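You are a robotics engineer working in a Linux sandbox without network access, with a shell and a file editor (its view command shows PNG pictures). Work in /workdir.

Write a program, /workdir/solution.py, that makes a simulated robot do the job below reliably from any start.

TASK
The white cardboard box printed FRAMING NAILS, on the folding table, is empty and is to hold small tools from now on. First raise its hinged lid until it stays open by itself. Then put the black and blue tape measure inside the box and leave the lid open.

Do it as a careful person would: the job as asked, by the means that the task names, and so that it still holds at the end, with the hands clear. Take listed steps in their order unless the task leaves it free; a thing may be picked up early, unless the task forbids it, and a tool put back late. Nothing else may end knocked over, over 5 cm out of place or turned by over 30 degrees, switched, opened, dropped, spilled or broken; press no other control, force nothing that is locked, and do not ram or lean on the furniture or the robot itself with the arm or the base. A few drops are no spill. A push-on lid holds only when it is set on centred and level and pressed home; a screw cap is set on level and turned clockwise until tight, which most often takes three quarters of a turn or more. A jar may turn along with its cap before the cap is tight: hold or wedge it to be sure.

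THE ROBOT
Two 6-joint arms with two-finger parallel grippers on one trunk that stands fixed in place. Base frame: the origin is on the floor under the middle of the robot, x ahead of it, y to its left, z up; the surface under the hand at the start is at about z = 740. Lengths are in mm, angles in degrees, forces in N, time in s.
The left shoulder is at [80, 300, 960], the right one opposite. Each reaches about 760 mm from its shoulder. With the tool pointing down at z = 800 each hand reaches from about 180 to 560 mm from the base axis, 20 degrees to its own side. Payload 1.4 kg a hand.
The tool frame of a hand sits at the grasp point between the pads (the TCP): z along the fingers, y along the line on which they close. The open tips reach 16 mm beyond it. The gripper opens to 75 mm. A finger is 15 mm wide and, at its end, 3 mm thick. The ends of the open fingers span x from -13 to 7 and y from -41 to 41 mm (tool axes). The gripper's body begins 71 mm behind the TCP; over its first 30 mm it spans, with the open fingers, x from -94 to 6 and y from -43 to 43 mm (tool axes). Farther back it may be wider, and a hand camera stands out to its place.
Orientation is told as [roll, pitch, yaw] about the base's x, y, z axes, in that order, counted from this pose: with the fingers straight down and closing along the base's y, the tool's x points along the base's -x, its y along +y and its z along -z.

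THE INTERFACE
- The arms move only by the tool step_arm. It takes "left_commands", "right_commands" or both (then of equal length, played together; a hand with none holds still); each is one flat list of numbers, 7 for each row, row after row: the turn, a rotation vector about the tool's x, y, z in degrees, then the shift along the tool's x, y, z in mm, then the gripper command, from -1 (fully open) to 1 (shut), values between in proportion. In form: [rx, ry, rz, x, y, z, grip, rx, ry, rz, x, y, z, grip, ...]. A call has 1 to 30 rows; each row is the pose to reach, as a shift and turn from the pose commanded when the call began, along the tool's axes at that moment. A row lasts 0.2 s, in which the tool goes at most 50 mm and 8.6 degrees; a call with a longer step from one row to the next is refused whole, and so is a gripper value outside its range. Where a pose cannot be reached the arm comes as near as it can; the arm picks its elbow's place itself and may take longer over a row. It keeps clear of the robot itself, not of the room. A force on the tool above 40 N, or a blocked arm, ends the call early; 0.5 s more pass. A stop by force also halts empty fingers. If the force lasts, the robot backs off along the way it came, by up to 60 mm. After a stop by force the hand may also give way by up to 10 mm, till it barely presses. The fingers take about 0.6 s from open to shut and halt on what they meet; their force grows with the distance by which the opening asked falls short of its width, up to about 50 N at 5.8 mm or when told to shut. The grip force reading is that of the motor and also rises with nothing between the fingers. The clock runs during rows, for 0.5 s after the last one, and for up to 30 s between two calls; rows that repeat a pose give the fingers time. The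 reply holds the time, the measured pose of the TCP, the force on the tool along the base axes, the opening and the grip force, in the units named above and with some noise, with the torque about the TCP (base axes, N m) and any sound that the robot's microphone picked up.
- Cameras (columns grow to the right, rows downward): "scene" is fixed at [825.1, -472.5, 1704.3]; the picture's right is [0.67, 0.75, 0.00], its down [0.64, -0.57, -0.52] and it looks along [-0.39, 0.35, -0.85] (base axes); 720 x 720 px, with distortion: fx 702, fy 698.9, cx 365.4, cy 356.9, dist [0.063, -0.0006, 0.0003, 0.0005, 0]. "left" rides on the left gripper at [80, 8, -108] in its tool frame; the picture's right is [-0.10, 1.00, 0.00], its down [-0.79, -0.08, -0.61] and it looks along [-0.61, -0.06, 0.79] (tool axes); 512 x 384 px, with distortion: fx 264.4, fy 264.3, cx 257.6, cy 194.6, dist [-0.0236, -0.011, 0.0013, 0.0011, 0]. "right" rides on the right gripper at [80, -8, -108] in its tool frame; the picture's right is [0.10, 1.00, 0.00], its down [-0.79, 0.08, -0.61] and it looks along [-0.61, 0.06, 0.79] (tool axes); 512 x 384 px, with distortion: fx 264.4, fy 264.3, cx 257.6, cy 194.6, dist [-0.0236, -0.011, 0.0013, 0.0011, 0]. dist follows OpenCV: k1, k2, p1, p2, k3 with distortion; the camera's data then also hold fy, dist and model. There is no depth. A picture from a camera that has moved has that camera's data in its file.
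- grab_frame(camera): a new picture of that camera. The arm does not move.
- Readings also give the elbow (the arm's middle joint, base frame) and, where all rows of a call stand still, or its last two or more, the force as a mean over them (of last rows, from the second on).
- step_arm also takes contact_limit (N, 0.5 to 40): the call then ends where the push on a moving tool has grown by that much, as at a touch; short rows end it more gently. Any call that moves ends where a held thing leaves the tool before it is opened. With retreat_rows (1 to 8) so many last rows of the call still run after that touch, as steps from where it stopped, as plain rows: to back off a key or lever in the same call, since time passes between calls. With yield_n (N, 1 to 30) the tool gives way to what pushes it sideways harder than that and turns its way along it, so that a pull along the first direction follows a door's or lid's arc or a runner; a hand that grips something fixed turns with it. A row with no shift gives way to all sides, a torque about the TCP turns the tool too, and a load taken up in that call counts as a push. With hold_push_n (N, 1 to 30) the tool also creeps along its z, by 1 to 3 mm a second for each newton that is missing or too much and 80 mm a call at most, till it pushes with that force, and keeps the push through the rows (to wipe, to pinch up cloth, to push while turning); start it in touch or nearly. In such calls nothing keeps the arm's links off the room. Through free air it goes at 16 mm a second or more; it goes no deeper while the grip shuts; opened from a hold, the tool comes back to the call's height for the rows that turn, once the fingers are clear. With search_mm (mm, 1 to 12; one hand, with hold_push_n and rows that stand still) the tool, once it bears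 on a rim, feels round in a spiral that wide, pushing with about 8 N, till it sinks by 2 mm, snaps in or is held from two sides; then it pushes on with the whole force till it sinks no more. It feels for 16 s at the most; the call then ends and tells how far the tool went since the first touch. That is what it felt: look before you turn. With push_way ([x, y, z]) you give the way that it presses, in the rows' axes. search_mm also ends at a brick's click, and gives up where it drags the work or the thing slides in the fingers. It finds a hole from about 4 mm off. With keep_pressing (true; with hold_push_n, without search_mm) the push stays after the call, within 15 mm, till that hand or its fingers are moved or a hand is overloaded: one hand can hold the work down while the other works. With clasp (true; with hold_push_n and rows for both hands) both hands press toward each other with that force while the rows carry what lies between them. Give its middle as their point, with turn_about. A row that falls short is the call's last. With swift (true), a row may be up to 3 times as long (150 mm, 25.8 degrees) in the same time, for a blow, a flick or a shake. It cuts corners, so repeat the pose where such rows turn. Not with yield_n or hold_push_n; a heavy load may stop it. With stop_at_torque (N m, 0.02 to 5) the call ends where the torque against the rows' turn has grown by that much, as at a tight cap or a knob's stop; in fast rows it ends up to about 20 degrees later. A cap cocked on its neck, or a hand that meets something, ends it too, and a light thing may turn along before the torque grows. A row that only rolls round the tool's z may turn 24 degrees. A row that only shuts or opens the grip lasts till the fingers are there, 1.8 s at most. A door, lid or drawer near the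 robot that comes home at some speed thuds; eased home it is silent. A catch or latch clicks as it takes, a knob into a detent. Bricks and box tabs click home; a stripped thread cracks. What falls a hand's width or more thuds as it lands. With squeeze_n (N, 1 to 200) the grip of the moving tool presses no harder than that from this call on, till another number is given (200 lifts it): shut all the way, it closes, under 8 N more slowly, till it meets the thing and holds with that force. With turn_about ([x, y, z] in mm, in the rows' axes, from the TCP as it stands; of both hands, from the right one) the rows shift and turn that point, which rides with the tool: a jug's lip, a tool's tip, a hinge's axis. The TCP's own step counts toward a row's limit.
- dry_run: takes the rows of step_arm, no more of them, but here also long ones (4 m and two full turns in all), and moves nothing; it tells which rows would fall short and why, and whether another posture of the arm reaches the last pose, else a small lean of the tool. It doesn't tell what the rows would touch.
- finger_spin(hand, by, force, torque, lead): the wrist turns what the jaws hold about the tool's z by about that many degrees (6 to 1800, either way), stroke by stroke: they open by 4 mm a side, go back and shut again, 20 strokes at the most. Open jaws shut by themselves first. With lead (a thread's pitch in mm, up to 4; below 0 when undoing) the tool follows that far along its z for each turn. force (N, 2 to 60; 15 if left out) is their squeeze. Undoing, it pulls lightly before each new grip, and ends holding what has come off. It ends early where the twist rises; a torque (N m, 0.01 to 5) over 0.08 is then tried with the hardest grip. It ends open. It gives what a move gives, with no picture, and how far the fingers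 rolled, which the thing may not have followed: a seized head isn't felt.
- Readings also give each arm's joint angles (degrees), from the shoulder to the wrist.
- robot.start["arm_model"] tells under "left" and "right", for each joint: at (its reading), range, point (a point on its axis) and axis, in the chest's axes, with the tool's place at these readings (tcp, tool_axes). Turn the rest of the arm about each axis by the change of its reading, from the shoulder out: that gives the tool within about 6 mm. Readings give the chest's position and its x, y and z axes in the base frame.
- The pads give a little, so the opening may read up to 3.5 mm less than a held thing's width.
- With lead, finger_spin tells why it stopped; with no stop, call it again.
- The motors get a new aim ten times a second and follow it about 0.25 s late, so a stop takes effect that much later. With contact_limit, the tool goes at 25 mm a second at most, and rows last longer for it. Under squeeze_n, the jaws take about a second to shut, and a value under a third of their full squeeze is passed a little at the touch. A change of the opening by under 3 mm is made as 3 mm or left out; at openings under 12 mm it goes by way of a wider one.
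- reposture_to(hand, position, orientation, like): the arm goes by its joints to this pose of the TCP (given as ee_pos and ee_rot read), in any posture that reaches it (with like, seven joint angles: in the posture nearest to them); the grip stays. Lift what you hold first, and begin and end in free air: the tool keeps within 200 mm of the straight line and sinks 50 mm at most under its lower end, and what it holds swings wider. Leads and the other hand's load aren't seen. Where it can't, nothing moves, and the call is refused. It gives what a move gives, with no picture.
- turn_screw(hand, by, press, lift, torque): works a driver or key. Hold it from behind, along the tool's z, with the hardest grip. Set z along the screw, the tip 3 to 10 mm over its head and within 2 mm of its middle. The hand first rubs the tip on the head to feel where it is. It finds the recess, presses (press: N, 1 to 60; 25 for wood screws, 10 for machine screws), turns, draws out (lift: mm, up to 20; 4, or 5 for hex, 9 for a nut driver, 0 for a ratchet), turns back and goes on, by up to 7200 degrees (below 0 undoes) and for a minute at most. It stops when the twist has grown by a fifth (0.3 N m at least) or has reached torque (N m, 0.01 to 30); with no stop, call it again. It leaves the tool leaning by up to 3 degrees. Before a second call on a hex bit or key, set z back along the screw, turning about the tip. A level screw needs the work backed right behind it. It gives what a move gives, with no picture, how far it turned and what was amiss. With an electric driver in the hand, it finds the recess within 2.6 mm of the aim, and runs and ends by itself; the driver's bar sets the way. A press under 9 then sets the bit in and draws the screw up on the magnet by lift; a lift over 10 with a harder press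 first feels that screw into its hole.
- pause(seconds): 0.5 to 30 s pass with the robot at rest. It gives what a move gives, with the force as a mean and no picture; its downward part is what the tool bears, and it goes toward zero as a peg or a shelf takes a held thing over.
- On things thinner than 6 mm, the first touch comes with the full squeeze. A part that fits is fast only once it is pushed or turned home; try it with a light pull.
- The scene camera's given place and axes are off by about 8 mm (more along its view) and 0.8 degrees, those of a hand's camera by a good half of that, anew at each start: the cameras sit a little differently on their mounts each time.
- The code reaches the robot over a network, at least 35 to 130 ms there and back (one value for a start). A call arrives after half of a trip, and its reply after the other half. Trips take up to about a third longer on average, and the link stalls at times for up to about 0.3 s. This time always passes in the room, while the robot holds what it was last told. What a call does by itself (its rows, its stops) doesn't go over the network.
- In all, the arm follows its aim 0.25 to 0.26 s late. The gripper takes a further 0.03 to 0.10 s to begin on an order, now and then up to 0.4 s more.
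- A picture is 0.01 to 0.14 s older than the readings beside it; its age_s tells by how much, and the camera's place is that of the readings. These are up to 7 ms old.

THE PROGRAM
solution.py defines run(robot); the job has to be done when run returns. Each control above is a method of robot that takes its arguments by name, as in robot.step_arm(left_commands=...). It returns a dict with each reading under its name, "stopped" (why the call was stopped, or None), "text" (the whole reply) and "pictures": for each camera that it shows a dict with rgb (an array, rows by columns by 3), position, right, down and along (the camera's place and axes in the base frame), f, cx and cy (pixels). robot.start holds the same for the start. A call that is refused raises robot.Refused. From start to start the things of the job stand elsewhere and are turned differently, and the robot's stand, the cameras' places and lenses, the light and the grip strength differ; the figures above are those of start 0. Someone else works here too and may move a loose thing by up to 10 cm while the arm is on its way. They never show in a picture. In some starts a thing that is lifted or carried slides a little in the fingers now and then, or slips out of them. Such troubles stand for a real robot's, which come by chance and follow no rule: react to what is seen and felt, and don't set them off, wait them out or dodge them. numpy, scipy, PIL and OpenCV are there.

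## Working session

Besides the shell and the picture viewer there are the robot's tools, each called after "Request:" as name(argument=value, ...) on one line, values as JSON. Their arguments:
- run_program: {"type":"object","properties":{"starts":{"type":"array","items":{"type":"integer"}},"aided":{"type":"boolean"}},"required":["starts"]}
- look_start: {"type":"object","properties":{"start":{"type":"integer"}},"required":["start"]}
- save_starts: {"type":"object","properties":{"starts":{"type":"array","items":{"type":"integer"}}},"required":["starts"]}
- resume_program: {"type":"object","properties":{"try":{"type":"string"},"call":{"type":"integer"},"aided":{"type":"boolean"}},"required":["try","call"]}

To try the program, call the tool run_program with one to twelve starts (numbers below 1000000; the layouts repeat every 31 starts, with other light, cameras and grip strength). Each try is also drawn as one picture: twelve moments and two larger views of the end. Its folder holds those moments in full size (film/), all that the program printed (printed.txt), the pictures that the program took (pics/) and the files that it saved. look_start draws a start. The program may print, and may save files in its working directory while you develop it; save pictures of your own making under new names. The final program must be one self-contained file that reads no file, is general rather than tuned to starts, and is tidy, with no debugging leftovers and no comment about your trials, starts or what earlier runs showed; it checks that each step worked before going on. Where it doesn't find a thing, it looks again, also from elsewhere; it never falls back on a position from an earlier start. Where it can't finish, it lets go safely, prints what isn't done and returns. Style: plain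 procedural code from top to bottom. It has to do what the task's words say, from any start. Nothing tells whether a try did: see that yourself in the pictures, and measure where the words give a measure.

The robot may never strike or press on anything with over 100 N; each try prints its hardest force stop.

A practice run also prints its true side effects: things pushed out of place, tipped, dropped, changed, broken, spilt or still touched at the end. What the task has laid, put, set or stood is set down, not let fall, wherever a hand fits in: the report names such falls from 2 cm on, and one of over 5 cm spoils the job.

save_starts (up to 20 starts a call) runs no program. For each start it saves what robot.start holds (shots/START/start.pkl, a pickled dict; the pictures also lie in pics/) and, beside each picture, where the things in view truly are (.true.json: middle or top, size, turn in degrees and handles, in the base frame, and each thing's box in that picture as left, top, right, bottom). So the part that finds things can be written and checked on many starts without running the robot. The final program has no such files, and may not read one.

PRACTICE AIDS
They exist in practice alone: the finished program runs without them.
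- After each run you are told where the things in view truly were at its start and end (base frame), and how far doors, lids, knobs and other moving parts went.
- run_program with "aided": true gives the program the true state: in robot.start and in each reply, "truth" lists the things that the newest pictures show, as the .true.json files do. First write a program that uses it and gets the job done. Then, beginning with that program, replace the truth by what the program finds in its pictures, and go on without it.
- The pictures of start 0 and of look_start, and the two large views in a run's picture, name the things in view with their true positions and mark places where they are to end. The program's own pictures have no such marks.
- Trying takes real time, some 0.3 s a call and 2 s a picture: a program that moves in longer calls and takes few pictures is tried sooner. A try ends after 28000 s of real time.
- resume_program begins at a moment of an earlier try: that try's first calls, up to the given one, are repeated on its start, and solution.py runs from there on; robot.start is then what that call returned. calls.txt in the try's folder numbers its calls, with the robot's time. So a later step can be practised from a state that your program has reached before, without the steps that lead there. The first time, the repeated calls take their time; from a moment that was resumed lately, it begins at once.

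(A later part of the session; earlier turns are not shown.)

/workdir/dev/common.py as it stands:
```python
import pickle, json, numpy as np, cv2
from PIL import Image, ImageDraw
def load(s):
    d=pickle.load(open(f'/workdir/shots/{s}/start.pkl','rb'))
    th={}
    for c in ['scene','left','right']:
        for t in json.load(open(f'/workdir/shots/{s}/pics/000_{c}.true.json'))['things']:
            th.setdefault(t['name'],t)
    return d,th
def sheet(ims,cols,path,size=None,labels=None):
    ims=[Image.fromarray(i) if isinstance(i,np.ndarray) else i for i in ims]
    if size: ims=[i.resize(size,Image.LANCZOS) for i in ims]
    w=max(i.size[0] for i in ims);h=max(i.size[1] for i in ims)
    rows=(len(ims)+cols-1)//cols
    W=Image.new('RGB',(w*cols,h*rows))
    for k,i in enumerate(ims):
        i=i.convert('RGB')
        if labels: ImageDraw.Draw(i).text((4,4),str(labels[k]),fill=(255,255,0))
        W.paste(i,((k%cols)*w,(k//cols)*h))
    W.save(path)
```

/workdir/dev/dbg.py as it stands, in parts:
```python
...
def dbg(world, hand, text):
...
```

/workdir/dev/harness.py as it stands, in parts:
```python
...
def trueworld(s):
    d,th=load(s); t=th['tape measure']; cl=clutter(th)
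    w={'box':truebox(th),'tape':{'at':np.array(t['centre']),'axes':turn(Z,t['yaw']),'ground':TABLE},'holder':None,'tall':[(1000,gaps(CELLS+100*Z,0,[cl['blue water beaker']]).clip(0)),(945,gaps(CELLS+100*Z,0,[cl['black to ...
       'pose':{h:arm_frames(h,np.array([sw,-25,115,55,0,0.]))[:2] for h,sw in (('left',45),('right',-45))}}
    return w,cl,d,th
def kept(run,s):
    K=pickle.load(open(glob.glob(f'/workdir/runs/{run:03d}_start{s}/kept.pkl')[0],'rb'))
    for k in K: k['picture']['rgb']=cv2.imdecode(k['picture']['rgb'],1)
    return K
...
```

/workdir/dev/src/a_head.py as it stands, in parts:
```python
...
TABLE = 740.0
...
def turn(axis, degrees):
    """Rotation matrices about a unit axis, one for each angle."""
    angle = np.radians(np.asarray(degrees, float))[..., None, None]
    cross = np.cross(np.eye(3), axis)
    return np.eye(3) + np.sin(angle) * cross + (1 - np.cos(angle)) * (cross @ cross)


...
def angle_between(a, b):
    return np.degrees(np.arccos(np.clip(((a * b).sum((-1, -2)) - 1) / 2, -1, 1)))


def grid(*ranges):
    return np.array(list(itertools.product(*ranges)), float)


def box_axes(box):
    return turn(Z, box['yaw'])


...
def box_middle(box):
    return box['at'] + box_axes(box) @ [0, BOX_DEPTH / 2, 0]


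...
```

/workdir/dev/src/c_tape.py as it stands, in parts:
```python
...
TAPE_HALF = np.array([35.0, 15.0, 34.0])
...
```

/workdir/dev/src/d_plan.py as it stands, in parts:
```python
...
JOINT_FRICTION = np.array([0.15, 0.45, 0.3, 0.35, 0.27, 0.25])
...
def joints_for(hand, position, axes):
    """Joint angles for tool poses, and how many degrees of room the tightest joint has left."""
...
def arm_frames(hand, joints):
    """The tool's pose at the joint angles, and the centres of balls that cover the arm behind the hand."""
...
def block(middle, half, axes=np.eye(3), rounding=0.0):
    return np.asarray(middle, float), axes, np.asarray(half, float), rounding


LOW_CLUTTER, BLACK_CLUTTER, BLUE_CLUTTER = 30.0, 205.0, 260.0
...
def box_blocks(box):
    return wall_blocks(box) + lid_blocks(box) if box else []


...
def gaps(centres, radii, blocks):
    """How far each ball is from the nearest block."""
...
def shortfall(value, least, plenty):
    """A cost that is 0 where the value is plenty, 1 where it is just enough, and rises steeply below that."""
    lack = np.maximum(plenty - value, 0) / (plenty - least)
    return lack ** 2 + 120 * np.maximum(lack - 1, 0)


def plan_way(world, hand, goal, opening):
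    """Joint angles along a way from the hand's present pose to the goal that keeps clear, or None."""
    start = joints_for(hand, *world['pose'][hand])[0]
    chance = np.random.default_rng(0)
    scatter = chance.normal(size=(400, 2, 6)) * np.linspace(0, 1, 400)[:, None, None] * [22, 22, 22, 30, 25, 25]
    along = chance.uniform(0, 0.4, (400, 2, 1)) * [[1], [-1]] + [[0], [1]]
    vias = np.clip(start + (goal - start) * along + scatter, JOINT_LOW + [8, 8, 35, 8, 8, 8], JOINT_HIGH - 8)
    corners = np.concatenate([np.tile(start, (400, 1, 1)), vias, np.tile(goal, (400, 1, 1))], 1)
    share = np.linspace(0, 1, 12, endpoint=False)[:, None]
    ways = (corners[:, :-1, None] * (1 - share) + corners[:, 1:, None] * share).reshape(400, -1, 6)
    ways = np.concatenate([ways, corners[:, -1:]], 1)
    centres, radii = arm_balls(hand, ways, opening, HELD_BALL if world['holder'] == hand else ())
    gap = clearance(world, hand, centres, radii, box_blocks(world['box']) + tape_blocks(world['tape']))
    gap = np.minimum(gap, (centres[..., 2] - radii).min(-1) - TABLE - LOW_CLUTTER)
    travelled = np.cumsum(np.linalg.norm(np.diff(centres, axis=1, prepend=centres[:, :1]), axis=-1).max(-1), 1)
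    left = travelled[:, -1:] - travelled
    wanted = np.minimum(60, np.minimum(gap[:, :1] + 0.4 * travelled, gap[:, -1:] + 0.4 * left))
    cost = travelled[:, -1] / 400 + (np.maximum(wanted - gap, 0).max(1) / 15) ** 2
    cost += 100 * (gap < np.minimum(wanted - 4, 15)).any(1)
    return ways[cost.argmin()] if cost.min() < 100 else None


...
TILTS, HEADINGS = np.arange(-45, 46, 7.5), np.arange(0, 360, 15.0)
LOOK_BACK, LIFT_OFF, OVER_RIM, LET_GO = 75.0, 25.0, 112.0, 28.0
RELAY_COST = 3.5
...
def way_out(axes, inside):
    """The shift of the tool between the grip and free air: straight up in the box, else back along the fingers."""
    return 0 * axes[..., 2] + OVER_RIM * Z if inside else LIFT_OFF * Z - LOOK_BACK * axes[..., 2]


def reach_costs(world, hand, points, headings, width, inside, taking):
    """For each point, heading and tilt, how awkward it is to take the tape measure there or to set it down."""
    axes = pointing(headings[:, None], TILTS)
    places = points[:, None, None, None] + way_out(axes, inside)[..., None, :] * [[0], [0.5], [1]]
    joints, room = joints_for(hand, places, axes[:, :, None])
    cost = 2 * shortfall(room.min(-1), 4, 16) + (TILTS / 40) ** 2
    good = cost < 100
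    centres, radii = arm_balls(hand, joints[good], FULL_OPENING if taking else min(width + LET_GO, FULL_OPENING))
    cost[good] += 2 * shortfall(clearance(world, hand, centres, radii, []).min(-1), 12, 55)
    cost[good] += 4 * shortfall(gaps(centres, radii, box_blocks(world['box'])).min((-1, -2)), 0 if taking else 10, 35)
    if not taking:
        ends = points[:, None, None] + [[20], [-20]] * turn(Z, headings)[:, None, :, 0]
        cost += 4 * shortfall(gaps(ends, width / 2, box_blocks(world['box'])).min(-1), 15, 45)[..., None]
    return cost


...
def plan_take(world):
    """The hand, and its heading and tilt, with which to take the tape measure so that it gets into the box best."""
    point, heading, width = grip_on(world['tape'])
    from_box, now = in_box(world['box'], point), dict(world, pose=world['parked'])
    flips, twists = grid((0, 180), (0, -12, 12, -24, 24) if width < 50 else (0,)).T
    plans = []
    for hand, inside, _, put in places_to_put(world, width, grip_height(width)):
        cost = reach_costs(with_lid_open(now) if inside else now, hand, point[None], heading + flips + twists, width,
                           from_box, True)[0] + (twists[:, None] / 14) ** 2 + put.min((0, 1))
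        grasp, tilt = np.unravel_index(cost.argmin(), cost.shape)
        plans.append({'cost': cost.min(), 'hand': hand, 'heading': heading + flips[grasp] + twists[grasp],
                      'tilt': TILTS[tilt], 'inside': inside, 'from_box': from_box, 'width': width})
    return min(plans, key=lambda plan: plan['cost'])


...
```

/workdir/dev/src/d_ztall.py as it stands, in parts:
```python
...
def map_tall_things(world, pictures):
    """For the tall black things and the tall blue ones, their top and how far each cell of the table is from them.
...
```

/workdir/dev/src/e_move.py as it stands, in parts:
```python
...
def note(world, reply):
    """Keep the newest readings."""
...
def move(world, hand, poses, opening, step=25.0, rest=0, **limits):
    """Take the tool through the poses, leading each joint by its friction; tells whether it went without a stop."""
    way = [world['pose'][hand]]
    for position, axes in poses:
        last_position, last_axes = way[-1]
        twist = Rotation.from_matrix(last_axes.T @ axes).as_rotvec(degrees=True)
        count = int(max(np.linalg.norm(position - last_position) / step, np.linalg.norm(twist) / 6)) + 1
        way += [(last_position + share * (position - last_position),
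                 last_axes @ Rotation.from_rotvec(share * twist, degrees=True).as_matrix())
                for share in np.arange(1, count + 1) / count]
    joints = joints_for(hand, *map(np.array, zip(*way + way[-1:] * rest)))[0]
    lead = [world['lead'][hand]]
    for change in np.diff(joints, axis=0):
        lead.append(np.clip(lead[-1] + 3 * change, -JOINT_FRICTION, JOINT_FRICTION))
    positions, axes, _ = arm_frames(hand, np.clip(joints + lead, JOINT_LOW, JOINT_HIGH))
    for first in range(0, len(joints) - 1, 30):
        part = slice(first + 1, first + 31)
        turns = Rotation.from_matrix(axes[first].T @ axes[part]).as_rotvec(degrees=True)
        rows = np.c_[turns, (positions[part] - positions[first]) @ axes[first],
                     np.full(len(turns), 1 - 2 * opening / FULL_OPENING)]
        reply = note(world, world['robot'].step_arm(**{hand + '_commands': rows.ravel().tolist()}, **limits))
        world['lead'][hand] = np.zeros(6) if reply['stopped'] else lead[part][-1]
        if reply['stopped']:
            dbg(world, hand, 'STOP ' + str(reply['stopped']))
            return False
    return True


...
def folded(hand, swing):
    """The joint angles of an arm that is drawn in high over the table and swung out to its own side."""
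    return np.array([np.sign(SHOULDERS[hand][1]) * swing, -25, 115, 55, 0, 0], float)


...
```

```bash
cd /workdir/runs && for s in 41 37 33 35; do echo == $s; tail -n +7 011_start$s/log.txt | grep -v ' down ' | cut -c1-230; done
```

```text
== 41
  0.0 box err [ 9. -6.] -0 lid 118 [109.  32.] | lid 119 shift [-2. -9.  0.] 0
  0.0 tape err [ 10. -10.   1.] 3 w30 score 0.92
  0.0 right take 2.1 heading 130 tilt 15 inside True
  0.0 tape err [ 3. -2.  7.] -5 w30 score 0.98
  0.0 tape err [ 4. -3.  7.] -5 w30 score 0.94
 63.7 right gripped 32.0 err [-0.7 -2.2 -1.8] | tape [297.0, 139.0, 774.0] -55.0 0
 67.2 right STOP stopped in row 10 (right hand): the held thing left the tool; the commanded pose is now the measured one | tape [253.0, 90.0, 756.0] -55.0 90
 67.2 right LOST
 67.2 box err [ 9. -6.] -0 lid 118 [109.  32.]
 67.2 tape err [13.  1. -1.] -10 w68 score 0.97
 67.2 right take 14.6 heading 115 tilt 30 inside True
 67.2 tape err [ 0. -6.  8.] 0 w68 score 1.42
 67.2 tape err [-0. -5.  6.] 2 w68 score 1.34
 98.5 right gripped 67.1 err [ 0.8  0.2 -0.3]
102.6 right STOP stopped in row 10 (right hand): the held thing left the tool; the commanded pose is now the measured one | tape [276.0, 41.0, 756.0] -50.0 90
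102.6 right LOST
109.5 end the robot refused a move (row 4 steps farther than a row can; nothing moved)
== 37
  0.0 box err [10. 15.] -1 lid 116 [73. 27.] | lid 119 shift [ 0. -3.  0.] -0
  0.0 tape err [13.  2.  1.] -2 w30 score 1.21
  0.0 right take 4.5 heading 47 tilt 38 inside True
  0.0 tape err [-6.  1.  5.] 14 w30 score 0.87
  0.0 tape err [-4.  5.  4.] 18 w30 score 0.77
 62.1 right gripped 31.7 err [ 1.8 -1.1 -0.3] | tape [385.0, 207.0, 774.0] 57.0 0
 65.1 right put 3.1 inside True open 31.7 | tape [356.0, 160.0, 834.0] 57.0 4
 67.7 right STOP stopped in row 6 (right hand): the held thing left the tool; the commanded pose is now the measured one | tape [284.0, 254.0, 756.0] 30.0 90
 67.7 right LOST
 67.7 box err [ 9. 15.] -1 lid 116 [73. 26.]
 67.7 tape err [19.  7. -1.] 88 w68 score 0.93
 67.7 left take 48.3 heading -62 tilt -8 inside False
 67.7 tape err [-8. -4. -1.] 5 w68 score 1.34
 67.7 left take 48.3 heading 35 tilt -8 inside False
 67.7 tape err [-1. -8.  2.] 2 w68 score 1.73
 67.7 tape err [-1. -7.  2.] 2 w68 score 1.71
 99.0 left gripped 66.9 err [-1.7  0.8 -0.1] | tape [285.0, 252.0, 756.0] 29.0 90
102.0 left put 47.8 inside False open 66.9 | tape [293.0, 257.0, 849.0] 29.0 89
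102.0 stay err [ 9. 15.] -1 lid 116 [69. 19.] | tape [301.0, -42.0, 852.0] -153.0 91
123.2 left let go | tape [313.0, -41.0, 756.0] -153.0 90
123.2 tape err [ 2.  6. -0.] 3 w68 score 1.65
123.2 box err [10. 15.] -0 lid 116 [73. 26.]
123.2 tape err [11. 10. -1.] 4 w68 score 1.38
123.2 right take 45.7 heading 30 tilt 30 inside True
123.2 tape err [-1.  1. -2.] 3 w68 score 1.56
123.2 tape err [-2.  1. -1.] 2 w68 score 1.39
158.7 right gripped 66.9 err [ 0.9 -0.7  0.6]
161.7 right put 44.0 inside True open 66.5 | tape [273.0, -66.0, 838.0] -155.0 89
161.7 stay err [ 9. 14.] -0 lid 116 [65. 21.] | tape [530.0, -167.0, 867.0] -82.0 91
186.3 right let go | tape [533.0, -167.0, 759.0] -82.0 90
186.3 tape err [ 2. 14.  9.] 8 w68 score 1.30 | tape [532.0, -167.0, 759.0] -82.0 90
186.3 box err [10. 15.] -1 lid 116 [75. 26.]
186.3 end None
== 33
  0.0 box err [4. 4.] 0 lid 116 [91. 31.] | lid 117 shift [ 1. -2.  0.] 0
  0.0 tape err [-2.  4.  1.] 2 w30 score 1.57
  0.0 right take 1.2 heading 32 tilt 30 inside True
  0.0 tape err [-6. -8.  2.] 13 w30 score 0.93
  0.0 tape err [ -3. -14.   5.] 0 w30 score 1.06
 60.0 right gripped 31.9 err [ 0.7  0.7 -0.9] | tape [448.0, 115.0, 774.0] -150.0 0
 64.0 right STOP stopped in row 7 (right hand): the held thing left the tool; the commanded pose is now the measured one | tape [434.0, 102.0, 773.0] -150.0 1
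 64.0 right LOST
 64.0 box err [4. 4.] 0 lid 116 [91. 31.]
 64.0 tape err [-2.  4.  1.] 2 w30 score 1.55
 64.0 right take 1.2 heading 32 tilt 30 inside True
 64.0 tape err [ -8. -10.   7.] 12 w30 score 0.93
 64.0 tape err [ -1. -13.  -0.] -2 w30 score 1.02
 89.0 right gripped 31.9 err [0.9 2.1 1.3] | tape [434.0, 101.0, 774.0] -150.0 0
 93.1 right put 0.6 inside True open 31.7 | tape [397.0, 70.0, 844.0] -150.0 3
 93.1 stay err [4. 4.] 1 lid 116 [35. 30.] | tape [480.0, -217.0, 881.0] 178.0 5
111.7 right let go | tape [483.0, -217.0, 776.0] 177.0 1
111.7 tape err [-5. -3.  6.] 15 w30 score 0.81
111.7 box err [4. 4.] 0 lid 116 [91. 31.]
111.7 end None
== 35
  0.0 box err [ 8. 25.] -0 lid 118 [39. 21.] | lid 117 shift [-1. -7.  0.] 0
  0.0 tape err [ 4. 19.  1.] -2 w30 score 0.93
  0.0 right take 4.6 heading 36 tilt 38 inside True
  0.0 tape err [14.  5. -6.] -10 w30 score 0.87
  0.0 tape err [ 2. -7.  2.] -1 w30 score 1.23
 64.8 right gripped 31.7 err [-0.  -0.2  4.7] | tape [396.0, 201.0, 774.0] -146.0 1
 68.4 right STOP stopped in row 7 (right hand): the held thing left the tool; the commanded pose is now the measured one | tape [388.0, 190.0, 773.0] -144.0 1
 68.4 right LOST
 68.4 box err [ 8. 25.] -0 lid 118 [37. 21.]
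 68.4 tape err [ 4. 20.  1.] 4 w30 score 0.92
 68.4 right take 2.8 heading 40 tilt 38 inside True
 68.4 tape err [ -1. -10.   5.] -8 w30 score 0.81
 68.4 tape err [  3. -10.   1.] -8 w30 score 1.05
 94.8 right gripped 31.9 err [1.1 3.5 2.3] | tape [390.0, 189.0, 774.0] -148.0 0
 98.8 right put 1.4 inside True open 31.9 | tape [345.0, 152.0, 833.0] -149.0 4
 98.8 stay err [ 7. 24.] 0 lid 118 [32. 22.] | tape [623.0, -194.0, 888.0] -151.0 2
117.3 right let go | tape [624.0, -191.0, 776.0] -150.0 1
117.3 tape err [-2. -4.  0.] 3 w30 score 1.01
117.3 box err [10. 26.] 0 lid 116 [33. 25.]
117.3 end None
```

View /workdir/runs/011_start41/film.png

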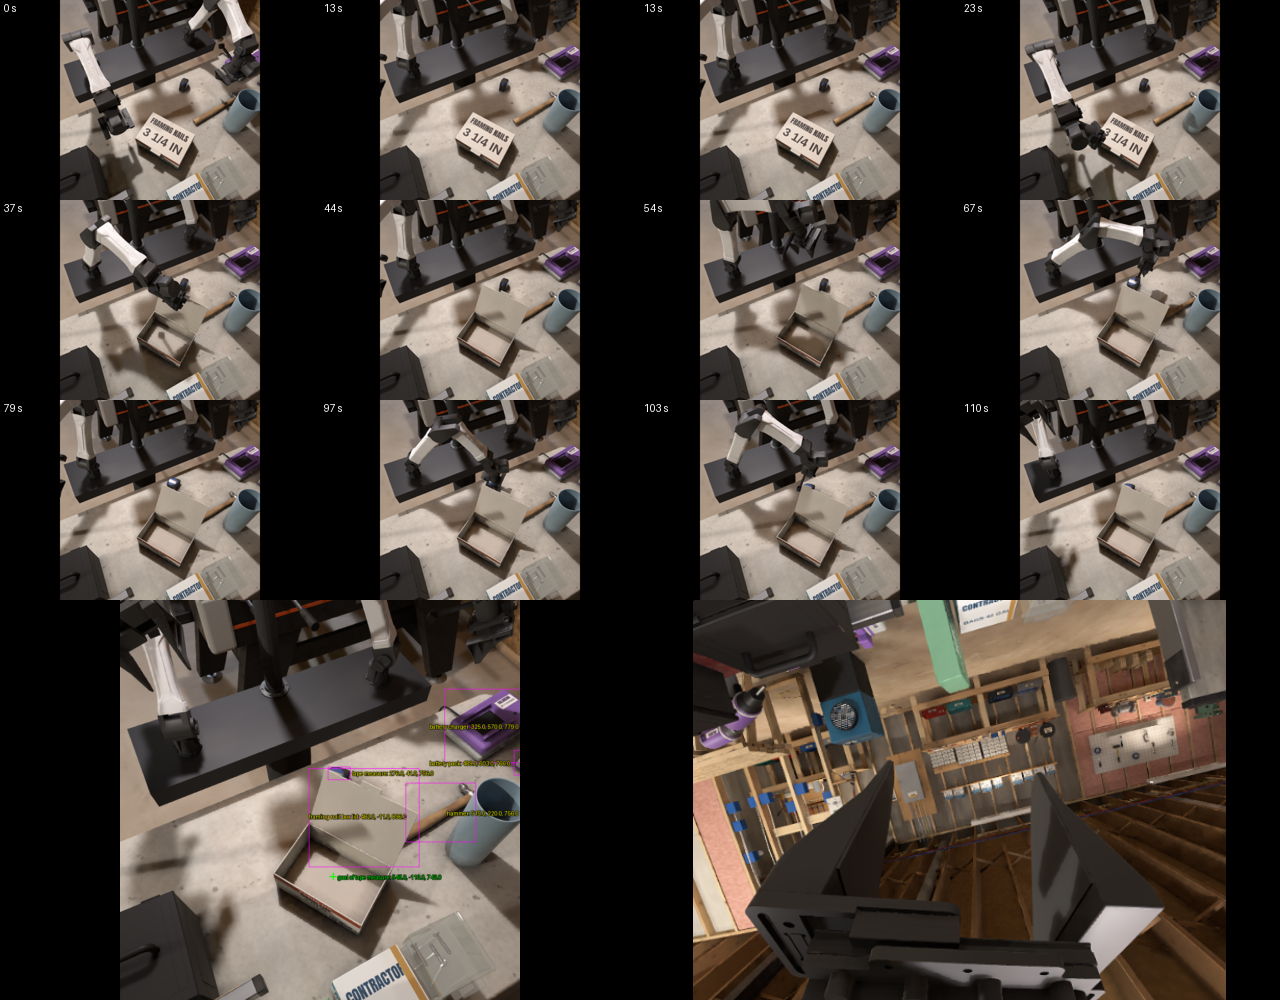

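```bash
cd /workdir/dev && cat > z.py <<'E'
from harness import *
exec(open('dbg.py').read())
np.set_printoptions(linewidth=200,suppress=True,precision=0)
K=kept(11,41); w,cl,d,th=trueworld(10); k=K[-1]
w['box']=k['box']; w['pose']=dict(k['picture']['poses']); w['tape']=None
w['tall']=map_tall_things(dict(w,tape=K[5]['tape']),[q['picture'] for q in K[:5]])
p,R=w['pose']['right']; print(p,joints_for('right',p,R))
for dz in (0,10,25):
    w['pose']['right']=(p+dz*Z,R)
    for sw in (45,30):
        way=plan_way(w,'right',folded('right',sw),75); print(way[::12].tolist().__repr__()[:0],way[::12])
        pos,ax,_=arm_frames('right',way); print(angle_between(ax[1:],ax[:-1]).max(), np.abs(joints_for('right',pos,ax)[0]-way).max())
E
python z.py; tail -8 ../runs/011_start41/calls.txt
```

```text
[265.  64. 830.] (array([ 55.,  31., 101.,  34.,  27., -62.]), np.float64(53.7558612851296))
 [[ 55.  31. 101.  34.  27. -62.]
 [ 46.   7.  97.  56.  20. -17.]
 [-11. -17. 109.  55.  13. -30.]
 [-45. -25. 115.  55.   0.   0.]]
5.552487536022887 8.526512829121202e-14
 [[ 55.  31. 101.  34.  27. -62.]
 [ 51.   7.  97.  56.  20. -17.]
 [  0. -17. 109.  55.  13. -30.]
 [-30. -25. 115.  55.   0.   0.]]
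5.216910004832792 8.526512829121202e-14
 [[ 55.  30. 100.  36.  27. -62.]
 [ 46.   6.  96.  58.  20. -17.]
 [-11. -17. 109.  56.  13. -30.]
 [-45. -25. 115.  55.   0.   0.]]
5.552487536022887 9.947598300641403e-14
 [[ 55.  30. 100.  36.  27. -62.]
 [ 51.   6.  96.  58.  20. -17.]
 [  0. -17. 109.  56.  13. -30.]
 [-30. -25. 115.  55.   0.   0.]]
5.216910004832792 9.947598300641403e-14
 [[ 55.  29.  98.  39.  27. -62.]
 [ 46.   5.  95.  60.  20. -17.]
 [-11. -17. 109.  57.  13. -30.]
 [-45. -25. 115.  55.   0.   0.]]
5.552487536022887 7.815970093361102e-14
 [[ 55.  29.  98.  39.  27. -62.]
 [ 51.   5.  95.  60.  20. -17.]
 [  0. -17. 109.  57.  13. -30.]
 [-30. -25. 115.  55.   0.   0.]]
5.216910004832792 8.526512829121202e-14
37 91.2 s step_arm
38 91.2 s grab_frame
39 93.4 s step_arm
40 93.4 s grab_frame
41 96.9 s step_arm
42 98.5 s step_arm
43 102.6 s step_arm
44 109.5 s step_arm
```

```bash
cd /workdir/dev && python - <<'E'
p='/workdir/dev/src/e_move.py'; s=open(p).read()
s=s.replace("        lead.append(np.clip(lead[-1] + 3 * change, -JOINT_FRICTION, JOINT_FRICTION))",
"        lead.append(np.clip(lead[-1] + np.clip(3 * change, -JOINT_FRICTION, JOINT_FRICTION), -JOINT_FRICTION, JOINT_FRICTION))")
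s=s.replace("""        reply = note(world, world['robot'].step_arm(**{hand + '_commands': rows.ravel().tolist()}, **limits))
""","""        try:
            reply = note(world, world['robot'].step_arm(**{hand + '_commands': rows.ravel().tolist()}, **limits))
        except world['robot'].Refused:
            dbg(world, hand, 'REFUSED %s' % np.round(rows, 1).tolist())
            return False
""")
open(p,'w').write(s)

p='/workdir/dev/src/d_plan.py'; s=open(p).read()
s=s.replace("    gap = np.minimum(gap, (centres[..., 2] - radii).min(-1) - TABLE - LOW_CLUTTER)\n","    gap = np.minimum(gap, 2 * ((centres[..., 2] - radii).min(-1) - TABLE - LOW_CLUTTER))\n")
s=s.replace("LOOK_BACK, LIFT_OFF, OVER_RIM, LET_GO = 75.0, 25.0, 112.0, 28.0","LOOK_BACK, LIFT_OFF, OVER_RIM, LET_GO = 75.0, 45.0, 112.0, 28.0")
s=s.replace("else LIFT_OFF * Z - LOOK_BACK * axes[..., 2]","else 25 * Z - LOOK_BACK * axes[..., 2]")
s=s.replace("""    places = points[:, None, None, None] + way_out(axes, inside)[..., None, :] * [[0], [0.5], [1]]
""","""    places = points[:, None, None, None] + way_out(axes, inside)[..., None, :] * [[0], [0], [1]] + [0 * Z, LIFT_OFF * Z, 0 * Z]
""")
s=s.replace("""    flips, twists = grid((0, 180), (0, -12, 12, -24, 24) if width < 50 else (0,)).T
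""","""    flips, twists = (grid((0, 180), (0, -12, 12, -24, 24)) if width < 50 else grid((0, 180, 90, 270), (0,))).T
    doubt = (twists / 14) ** 2 + flips % 180 / 45
""")
s=s.replace("+ (twists[:, None] / 14) ** 2 + put.min((0, 1))","+ doubt[:, None] + put.min((0, 1))")
s=s.replace("""        ends = points[:, None, None] + [[20], [-20]] * turn(Z, headings)[:, None, :, 0]
        cost += 4 * shortfall(gaps(ends, width / 2, box_blocks(world['box'])).min(-1), 15, 45)[..., None]
""","""        ends = points[:, None, None] + [[1], [-1]] * turn(Z, headings)[:, None, :, 0] * (TAPE_HALF[0] + 3 - width / 2)
        cost += 4 * shortfall(gaps(ends, width / 2, box_blocks(world['box'])).min(-1), 12, 42)[..., None]
""")
s=s.replace("    cost[good] += 4 * shortfall(gaps(centres, radii, box_blocks(world['box'])).min((-1, -2)), 0 if taking else 10, 35)",
"    cost[good] += 4 * shortfall(gaps(centres, radii, box_blocks(world['box'])).min((-1, -2)), 0 if taking else 6, 35)")
open(p,'w').write(s)
E
cat > t7.py <<'E'
from harness import *
import sys
exec(open('dbg.py').read())
rng=np.random.default_rng(int(sys.argv[1])); res=[]
for s in range(31):
    w,cl,d,th=trueworld(s); w['box']['lid']=119; w['parked']=dict(w['pose'])
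    body=block(box_middle(w['box']),[118,81,90],box_axes(w['box']))
    bare=grid(range(280,480,45),range(-200,281,60),[TABLE]); w['bare']=bare[gaps(bare+40*Z,0,[body])>70]
    t0=w['tape']['at']; out=[]
    memo={}; real=places_to_put
    def cached(world,width,height):
        if width not in memo: memo[width]=real(world,width,height)
        return memo[width]
    places_to_put=cached
    for k in range(8):
        lying=k>1
        while True:
            at=t0+(box_middle(w['box'])-t0)*rng.uniform(0,0.5)+rng.normal(size=3)*40; at[2]=755 if lying else 774
            if k>5: at=box_middle(w['box'])+box_axes(w['box'])@[rng.uniform(-75,75),rng.uniform(-40,40),-67]; break
            if gaps(at,0,[body,cl['blue water beaker']])>38 and at[0]>200: break
        w['tape']={'at':at,'axes':turn(Z,rng.uniform(0,360))@turn(X,90*lying)}
        p=plan_take(w); res.append((k,p['cost']))
        out.append('%s%s%4.0f(%3.0f)'%(p['hand'][0],'B' if p['inside'] else 'T',min(p['cost'],999),gaps(at,0,[body])))
    places_to_put=real
    print('%2d'%s,' '.join(out))
res=np.array(res)
for nm,m in(('standing',res[:,0]<2),('lying',(res[:,0]>1)&(res[:,0]<6)),('in box',res[:,0]>5)): print(nm,[(res[m,1]<c).mean().round(2) for c in(15,50,100,200)])
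E
python t7.py 0
```

```text
 0 lT   6(180) rT  12(120) rB 119( 38) rB   4(232) rB   5(213) rB   4(177) rB  12(  0) rB  55(  0)
 1 rB   3(292) rB   3( 87) rB   6(254) rB   5(274) lT   8(315) lT   8(320) rB 165(  0) rB  86(  0)
 2 rB   2(147) rB   3(202) rB   2(111) rB   4(206) rB   4(115) lT   6(163) rB   4(  0) rB  10(  0)
 3 rB   3(149) rB   3(218) rB   5(161) rB   5(121) rB   5(262) rB   3(210) rB   5(  0) rB   8(  0)
 4 rB   3(198) rB   1( 96) rB   2(211) rB   2(277) rB   2(194) lT   6(408) rB 157(  0) rB   6(  0)
 5 rB 111( 82) rB  13(111) rB   2(204) lT   7(282) rT  10(112) rB   6(182) rB   7(  0) rT  12(  0)
 6 rB   2(208) lT   5(183) rT  88( 73) rB   5(223) rB 167( 56) lT   8(322) rB   9(  0) rB   9(  0)
 7 rB   1(193) rB   1(199) rB   3(242) rB   3(195) rB   3(188) rB   3(186) rB  20(  0) rB  36(  0)
 8 rB   2( 70) rB   1( 43) rB   4(136) rB   4(165) rB   5( 85) rB   8( 55) rB 178(  0) rT 128(  0)
 9 rB   8( 38) rB   1(147) rB   4(124) rB   7( 53) rB   5( 46) rB   4( 86) rB 162(  0) rB  40(  0)
10 lT   5(243) rB   5(149) rB   4(221) rB   8(153) lT  16(123) rB  30(102) rT 126(  0) rB  62(  0)
11 lT   5(126) rB   3(115) rB   6(185) rB   5(108) rB   7(162) rB   7(208) rT  23(  0) rT  50(  0)
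12 rB   3(146) rB   1(205) rB   6(159) rB   3(161) rB   6(156) rT  90( 79) rB   6(  0) rB   7(  0)
13 rB   4(128) lT   9( 70) lB 126( 82) rB   5( 96) lB  11(105) rT  13( 91) rB 136(  0) rT 131(  0)
14 rB   1(137) rB   1(137) rB   5( 97) rB   3(269) rB   2(103) rB   2(290) rT  25(  0) rB   6(  0)
15 rB   7( 44) rB   1(122) rB   5( 48) rB   4( 60) rB   5(116) rB   6( 55) rB   7(  0) rB  14(  0)
16 lT   5(158) lB   1( 83) lB   4(151) lB   2( 90) lB   5(115) lB   4( 78) lB  13(  0) lB 131(  0)
17 rB 155( 77) rB   4(267) lT  49(103) rB  32(119) rB   3(239) rT 108( 81) rB 137(  0) rB   6(  0)
18 rB   2( 55) lB   1(103) rB   8( 67) lB   5(109) lB   4(127) lB   4(137) lB  12(  0) lB 162(  0)
19 lT 111( 80) lT  51( 52) lB   6(148) lB  67( 90) lT  58( 60) lT   8(115) rB   8(  0) rT  13(  0)
20 rB   6(143) rB 111( 61) rB   6(102) lT   6(256) lT  13(126) rB   4(187) rB 146(  0) rB 162(  0)
21 lB   6(282) lB   2(205) lB   7(202) lB   9(154) lB   7(168) lB 417(210) rB  34(  0) rT 117(  0)
22 lB   5( 48) lB   1( 98) lT   8(155) lB   4( 88) lB   2(108) lB   2(120) lB 109(  0) lB  61(  0)
23 lT   6(206) lT   6(171) lT  10(293) lT   9(345) lT   9(330) lT   9(163) rB 138(  0) rB 142(  0)
24 rB   2(126) rB   2(110) rT   8( 76) rB   5(173) rB   8( 70) rB  10( 55) rB 154(  0) rB 138(  0)
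25 rB   1(176) rB   2(111) rB   7( 43) rB   3(122) rB   4(117) rB   6( 62) rB  10(  0) rB  54(  0)
26 lB   4(199) rB   1( 99) rB   5(193) lB   8(260) rB   4( 51) rB   6( 89) rB 122(  0) rB 127(  0)
27 rB   1( 87) rB   1(129) rB   4(168) rT   6( 90) rB   4(239) rB   3(114) rB   6(  0) rT  46(  0)
28 rB   1( 84) rB   1(150) rB   6( 63) rB   5(101) rB   4( 82) rB   5(102) rB   9(  0) rB  97(  0)
29 rB   4( 71) rB   1( 79) rB   4(145) lT   6(159) lT   6(174) rB   5(208) rT 147(  0) rB 157(  0)
30 rB   1( 78) rB   1(110) lT   6(196) rB   2(231) rB   5(196) rB   3(116) rB 133(  0) rB  37(  0)
standing [np.float64(0.92), np.float64(0.92), np.float64(0.94), np.float64(1.0)]
lying [np.float64(0.9), np.float64(0.93), np.float64(0.96), np.float64(0.99)]
in box [np.float64(0.37), np.float64(0.5), np.float64(0.61), np.float64(1.0)]
```

```bash
cd /workdir/dev && sed -n '/^# -* carrying/,$p' src/f_job.py
```

```text
# ---------------------------------------------------------------- carrying the tape measure

def aim_at_tape(world, take):
    """Look at the tape measure from the hand, then again from nearer; gives the pose to grip it in, or None."""
    hand, (point, across, width) = take['hand'], grip_on(world['tape'])
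    twist = take['heading'] - across
    for allowed, trust, share in ((55, 1.0, 0.65), (25, 0.6, 0)):
        if not saw_tape(world, find_tape(snap(world, hand), point, 130, TABLE + BOX_FLOOR * take['from_box'])):
            world['ruled_out'].append(point)
            return None
        new_point, new_across, new_width = grip_on(world['tape'])
        turned = (new_across - across + 90) % 180 - 90
        if np.linalg.norm(new_point - point) > allowed or abs(turned) > 25 or new_width != width:
            return None
        point, across = point + trust * (new_point - point), across + 0.5 * turned
        axes = pointing(across + twist, take['tilt'])
        if share:
            nearer = (point + share * way_out(axes, take['from_box']), axes)
            move(world, hand, [nearer], FULL_OPENING, 15)
            settle(world, hand, nearer, FULL_OPENING, 5)
    return point, axes


def take_tape(world):
    """Grip the tape measure where it is; gives the plan by which it is held, or None."""
    for _ in range(4):
        take = world['tape'] and plan_take(world)
        if not take or take['cost'] >= 100:
            return None
        hand, axes = take['hand'], pointing(take['heading'], take['tilt'])
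        out = way_out(axes, take['from_box'])
        dbg(world, hand, 'take %.1f heading %.0f tilt %.0f inside %s' % (take['cost'], take['heading'], take['tilt'], take['inside']))
        if not reach_out(world, hand, (grip_on(world['tape'])[0] + out, axes), FULL_OPENING):
            return None
        grip = aim_at_tape(world, take)
        if not grip:
            continue
        if move(world, hand, [grip], FULL_OPENING, 8) and settle(world, hand, grip, FULL_OPENING, 4):
            move(world, hand, [world['pose'][hand]], 0, rest=3)
            dbg(world, hand, 'gripped %.1f err %s' % (world['opening'][hand], (world['pose'][hand][0] - grip[0]).round(1)))
            if -8 < world['opening'][hand] - take['width'] < (15 if take['width'] < 50 else 5):
                world['holder'], world['tape'] = hand, None
                return take
            move(world, hand, [world['pose'][hand]], FULL_OPENING, rest=3)
        move(world, hand, [(grip[0] + out, grip[1])], FULL_OPENING, 15)
    return None


def still_held(world):
    """Whether the tape measure is still between the fingers; if not, it has to be looked for below them."""
    hand = world['holder']
    if hand and world['opening'][hand] < 15:
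        dbg(world, hand, 'LOST')
        world['holder'], world['tape_seen_at'] = None, world['pose'][hand][0]
    return bool(world['holder'])


def feel_down(world, hand, pose):
    """Lower the held tape measure till the tool no longer follows; tells how far above the pose that is."""
    move(world, hand, [(pose[0] + 15 * Z, pose[1])], 0, 8, contact_limit=14)
    lag = 0
    for _ in range(30):
        height = world['pose'][hand][0][2]
        if lag > 11 or height < pose[0][2] - 25 or not still_held(world):
            break
        move(world, hand, [(np.r_[pose[0][:2], height - 5], pose[1])], 0)
        sunk = height - world['pose'][hand][0][2]
        lag = lag + 5 - sunk if sunk < 2.5 else 0
        dbg(world, hand, 'down %.1f sunk %.1f fz %.1f' % (world['pose'][hand][0][2] - pose[0][2], sunk, world['reply'][hand + '_force'][2]))
    return world['pose'][hand][0][2] - pose[0][2]


def set_down(world, take, pose, inside):
    """Set the tape measure down from right above the pose, let go and draw back; tells whether that was done."""
    hand, opening = take['hand'], min(take['width'] + LET_GO, FULL_OPENING)
    out = (pose[0] + way_out(pose[1], inside), pose[1])
    if not inside:
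        move(world, hand, [(pose[0] + LIFT_OFF * Z, pose[1])], 0, 15)
    if feel_down(world, hand, pose) > 35 or not still_held(world):
        move(world, hand, [out], 0, 15)
        return False
    position, axes = world['pose'][hand]
    move(world, hand, [(position + 7 * Z, axes)], 0)
    move(world, hand, [world['pose'][hand]], opening, rest=3)
    world['holder'], world['tape_seen_at'] = None, position
    dbg(world, hand, 'let go')
    move(world, hand, [(world['pose'][hand][0] + way_out(axes, inside), axes)], opening, 12)
    return True


def carry_tape(world):
    """Take the tape measure and set it down in the box, or on the way there, and look whether it is there."""
    take = take_tape(world)
    if not take:
        return
    hand = take['hand']
    cost, pose, inside = plan_put(world, take)
    position, axes = world['pose'][hand]
    home = (position, axes), take['from_box']
    lift = [(position + LIFT_OFF * Z, axes), (position + way_out(axes, take['from_box']), axes)]
    if not move(world, hand, lift, 0, 12) and still_held(world):
        move(world, hand, lift, 0, 6)
    for attempt in range(5):
        if not still_held(world):
            return
        if cost >= 100 or attempt >= 3:
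            pose, inside = home
        dbg(world, hand, 'put %.1f inside %s open %.1f' % (cost, inside, world['opening'][hand]))
        if (travel(world, hand, (pose[0] + way_out(pose[1], inside), pose[1]), 0) and still_held(world)
                and box_has_stayed(world) and set_down(world, take, pose, inside)):
            spot = world['tape_seen_at'] - 12 * Z
            picture = view_from_hand(world, spot)
            tape = picture and find_tape(picture, spot, 70, TABLE + BOX_FLOOR * inside)
            saw_tape(world, tape and dict(tape, at=np.r_[spot[:2], tape['at'][2]]))
            return
        cost, pose, inside = plan_put(world, take)


# ---------------------------------------------------------------- the job

def new_world(robot):
    """Everything that is known about the robot and the table, to begin with."""
    world = {'robot': robot, 'pose': {}, 'opening': {}, 'holder': None, 'box': None, 'tape': None,
             'tape_seen_at': TABLE_MIDDLE, 'ruled_out': [], 'tall': [],
             'lead': {hand: np.zeros(6) for hand in HANDS},
             'parked': {hand: arm_frames(hand, folded(hand, 45))[:2] for hand in HANDS},
             'finger_match': {hand: -(MOUNT_ERRORS ** 2).sum(1) / 5000 for hand in HANDS}}
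    pictures = note(world, robot.start)['pictures']
    world['eye'] = np.asarray(pictures['scene']['position'], float)
    world['mount'] = {hand: seen_from(pictures[hand], *world['pose'][hand]) for hand in HANDS}
    return world


def lid_would_hinder(world):
    """Whether the tape measure stands where the raised lid would keep the hands from it."""
    now = plan_take(world)
    return not now['inside'] and now['cost'] < plan_take(with_lid_open(world))['cost'] - 2


def do_job(world):
    """Look, do the next step, and look again, till both steps hold; gives what is left undone."""
    pictures = [corrected(world, hand, world['robot'].start['pictures'][hand]) for hand in HANDS] + survey(world)
    moved_aside = False
    for _ in range(12):
        for hand in HANDS:
            park(world, hand)
        scene = snap(world, 'scene')
        if not look_for_box(world, [scene] + pictures):
            return 'the box was not found'
        if not tape_is_in_box(world):
            look_for_tape(world, scene)
        if pictures:
            world['tall'], pictures = map_tall_things(world, pictures + [scene]), []
        world['bare'] = bare_spots(world, scene)
        if lid_is_open(world['box']):
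            if tape_is_in_box(world):
                return None
            if not world['tape']:
                return 'the tape measure was not found'
            carry_tape(world)
        elif world['tape'] and not moved_aside and lid_would_hinder(world):
            moved_aside = True
            carry_tape(world)
        else:
            raise_lid(world)
        if world['holder']:
            break
    return 'the tape measure is not in the box' if lid_is_open(world['box']) else 'the lid is not open'


def run(robot):
    world = new_world(robot)
    try:
        undone = do_job(world)
    except robot.Refused as refusal:
        undone = f'the robot refused a move ({refusal})'
    dbg_end(world, undone)
    print(f'Not done: {undone}.' if undone else 'The lid is open and the tape measure is in the box.')
```

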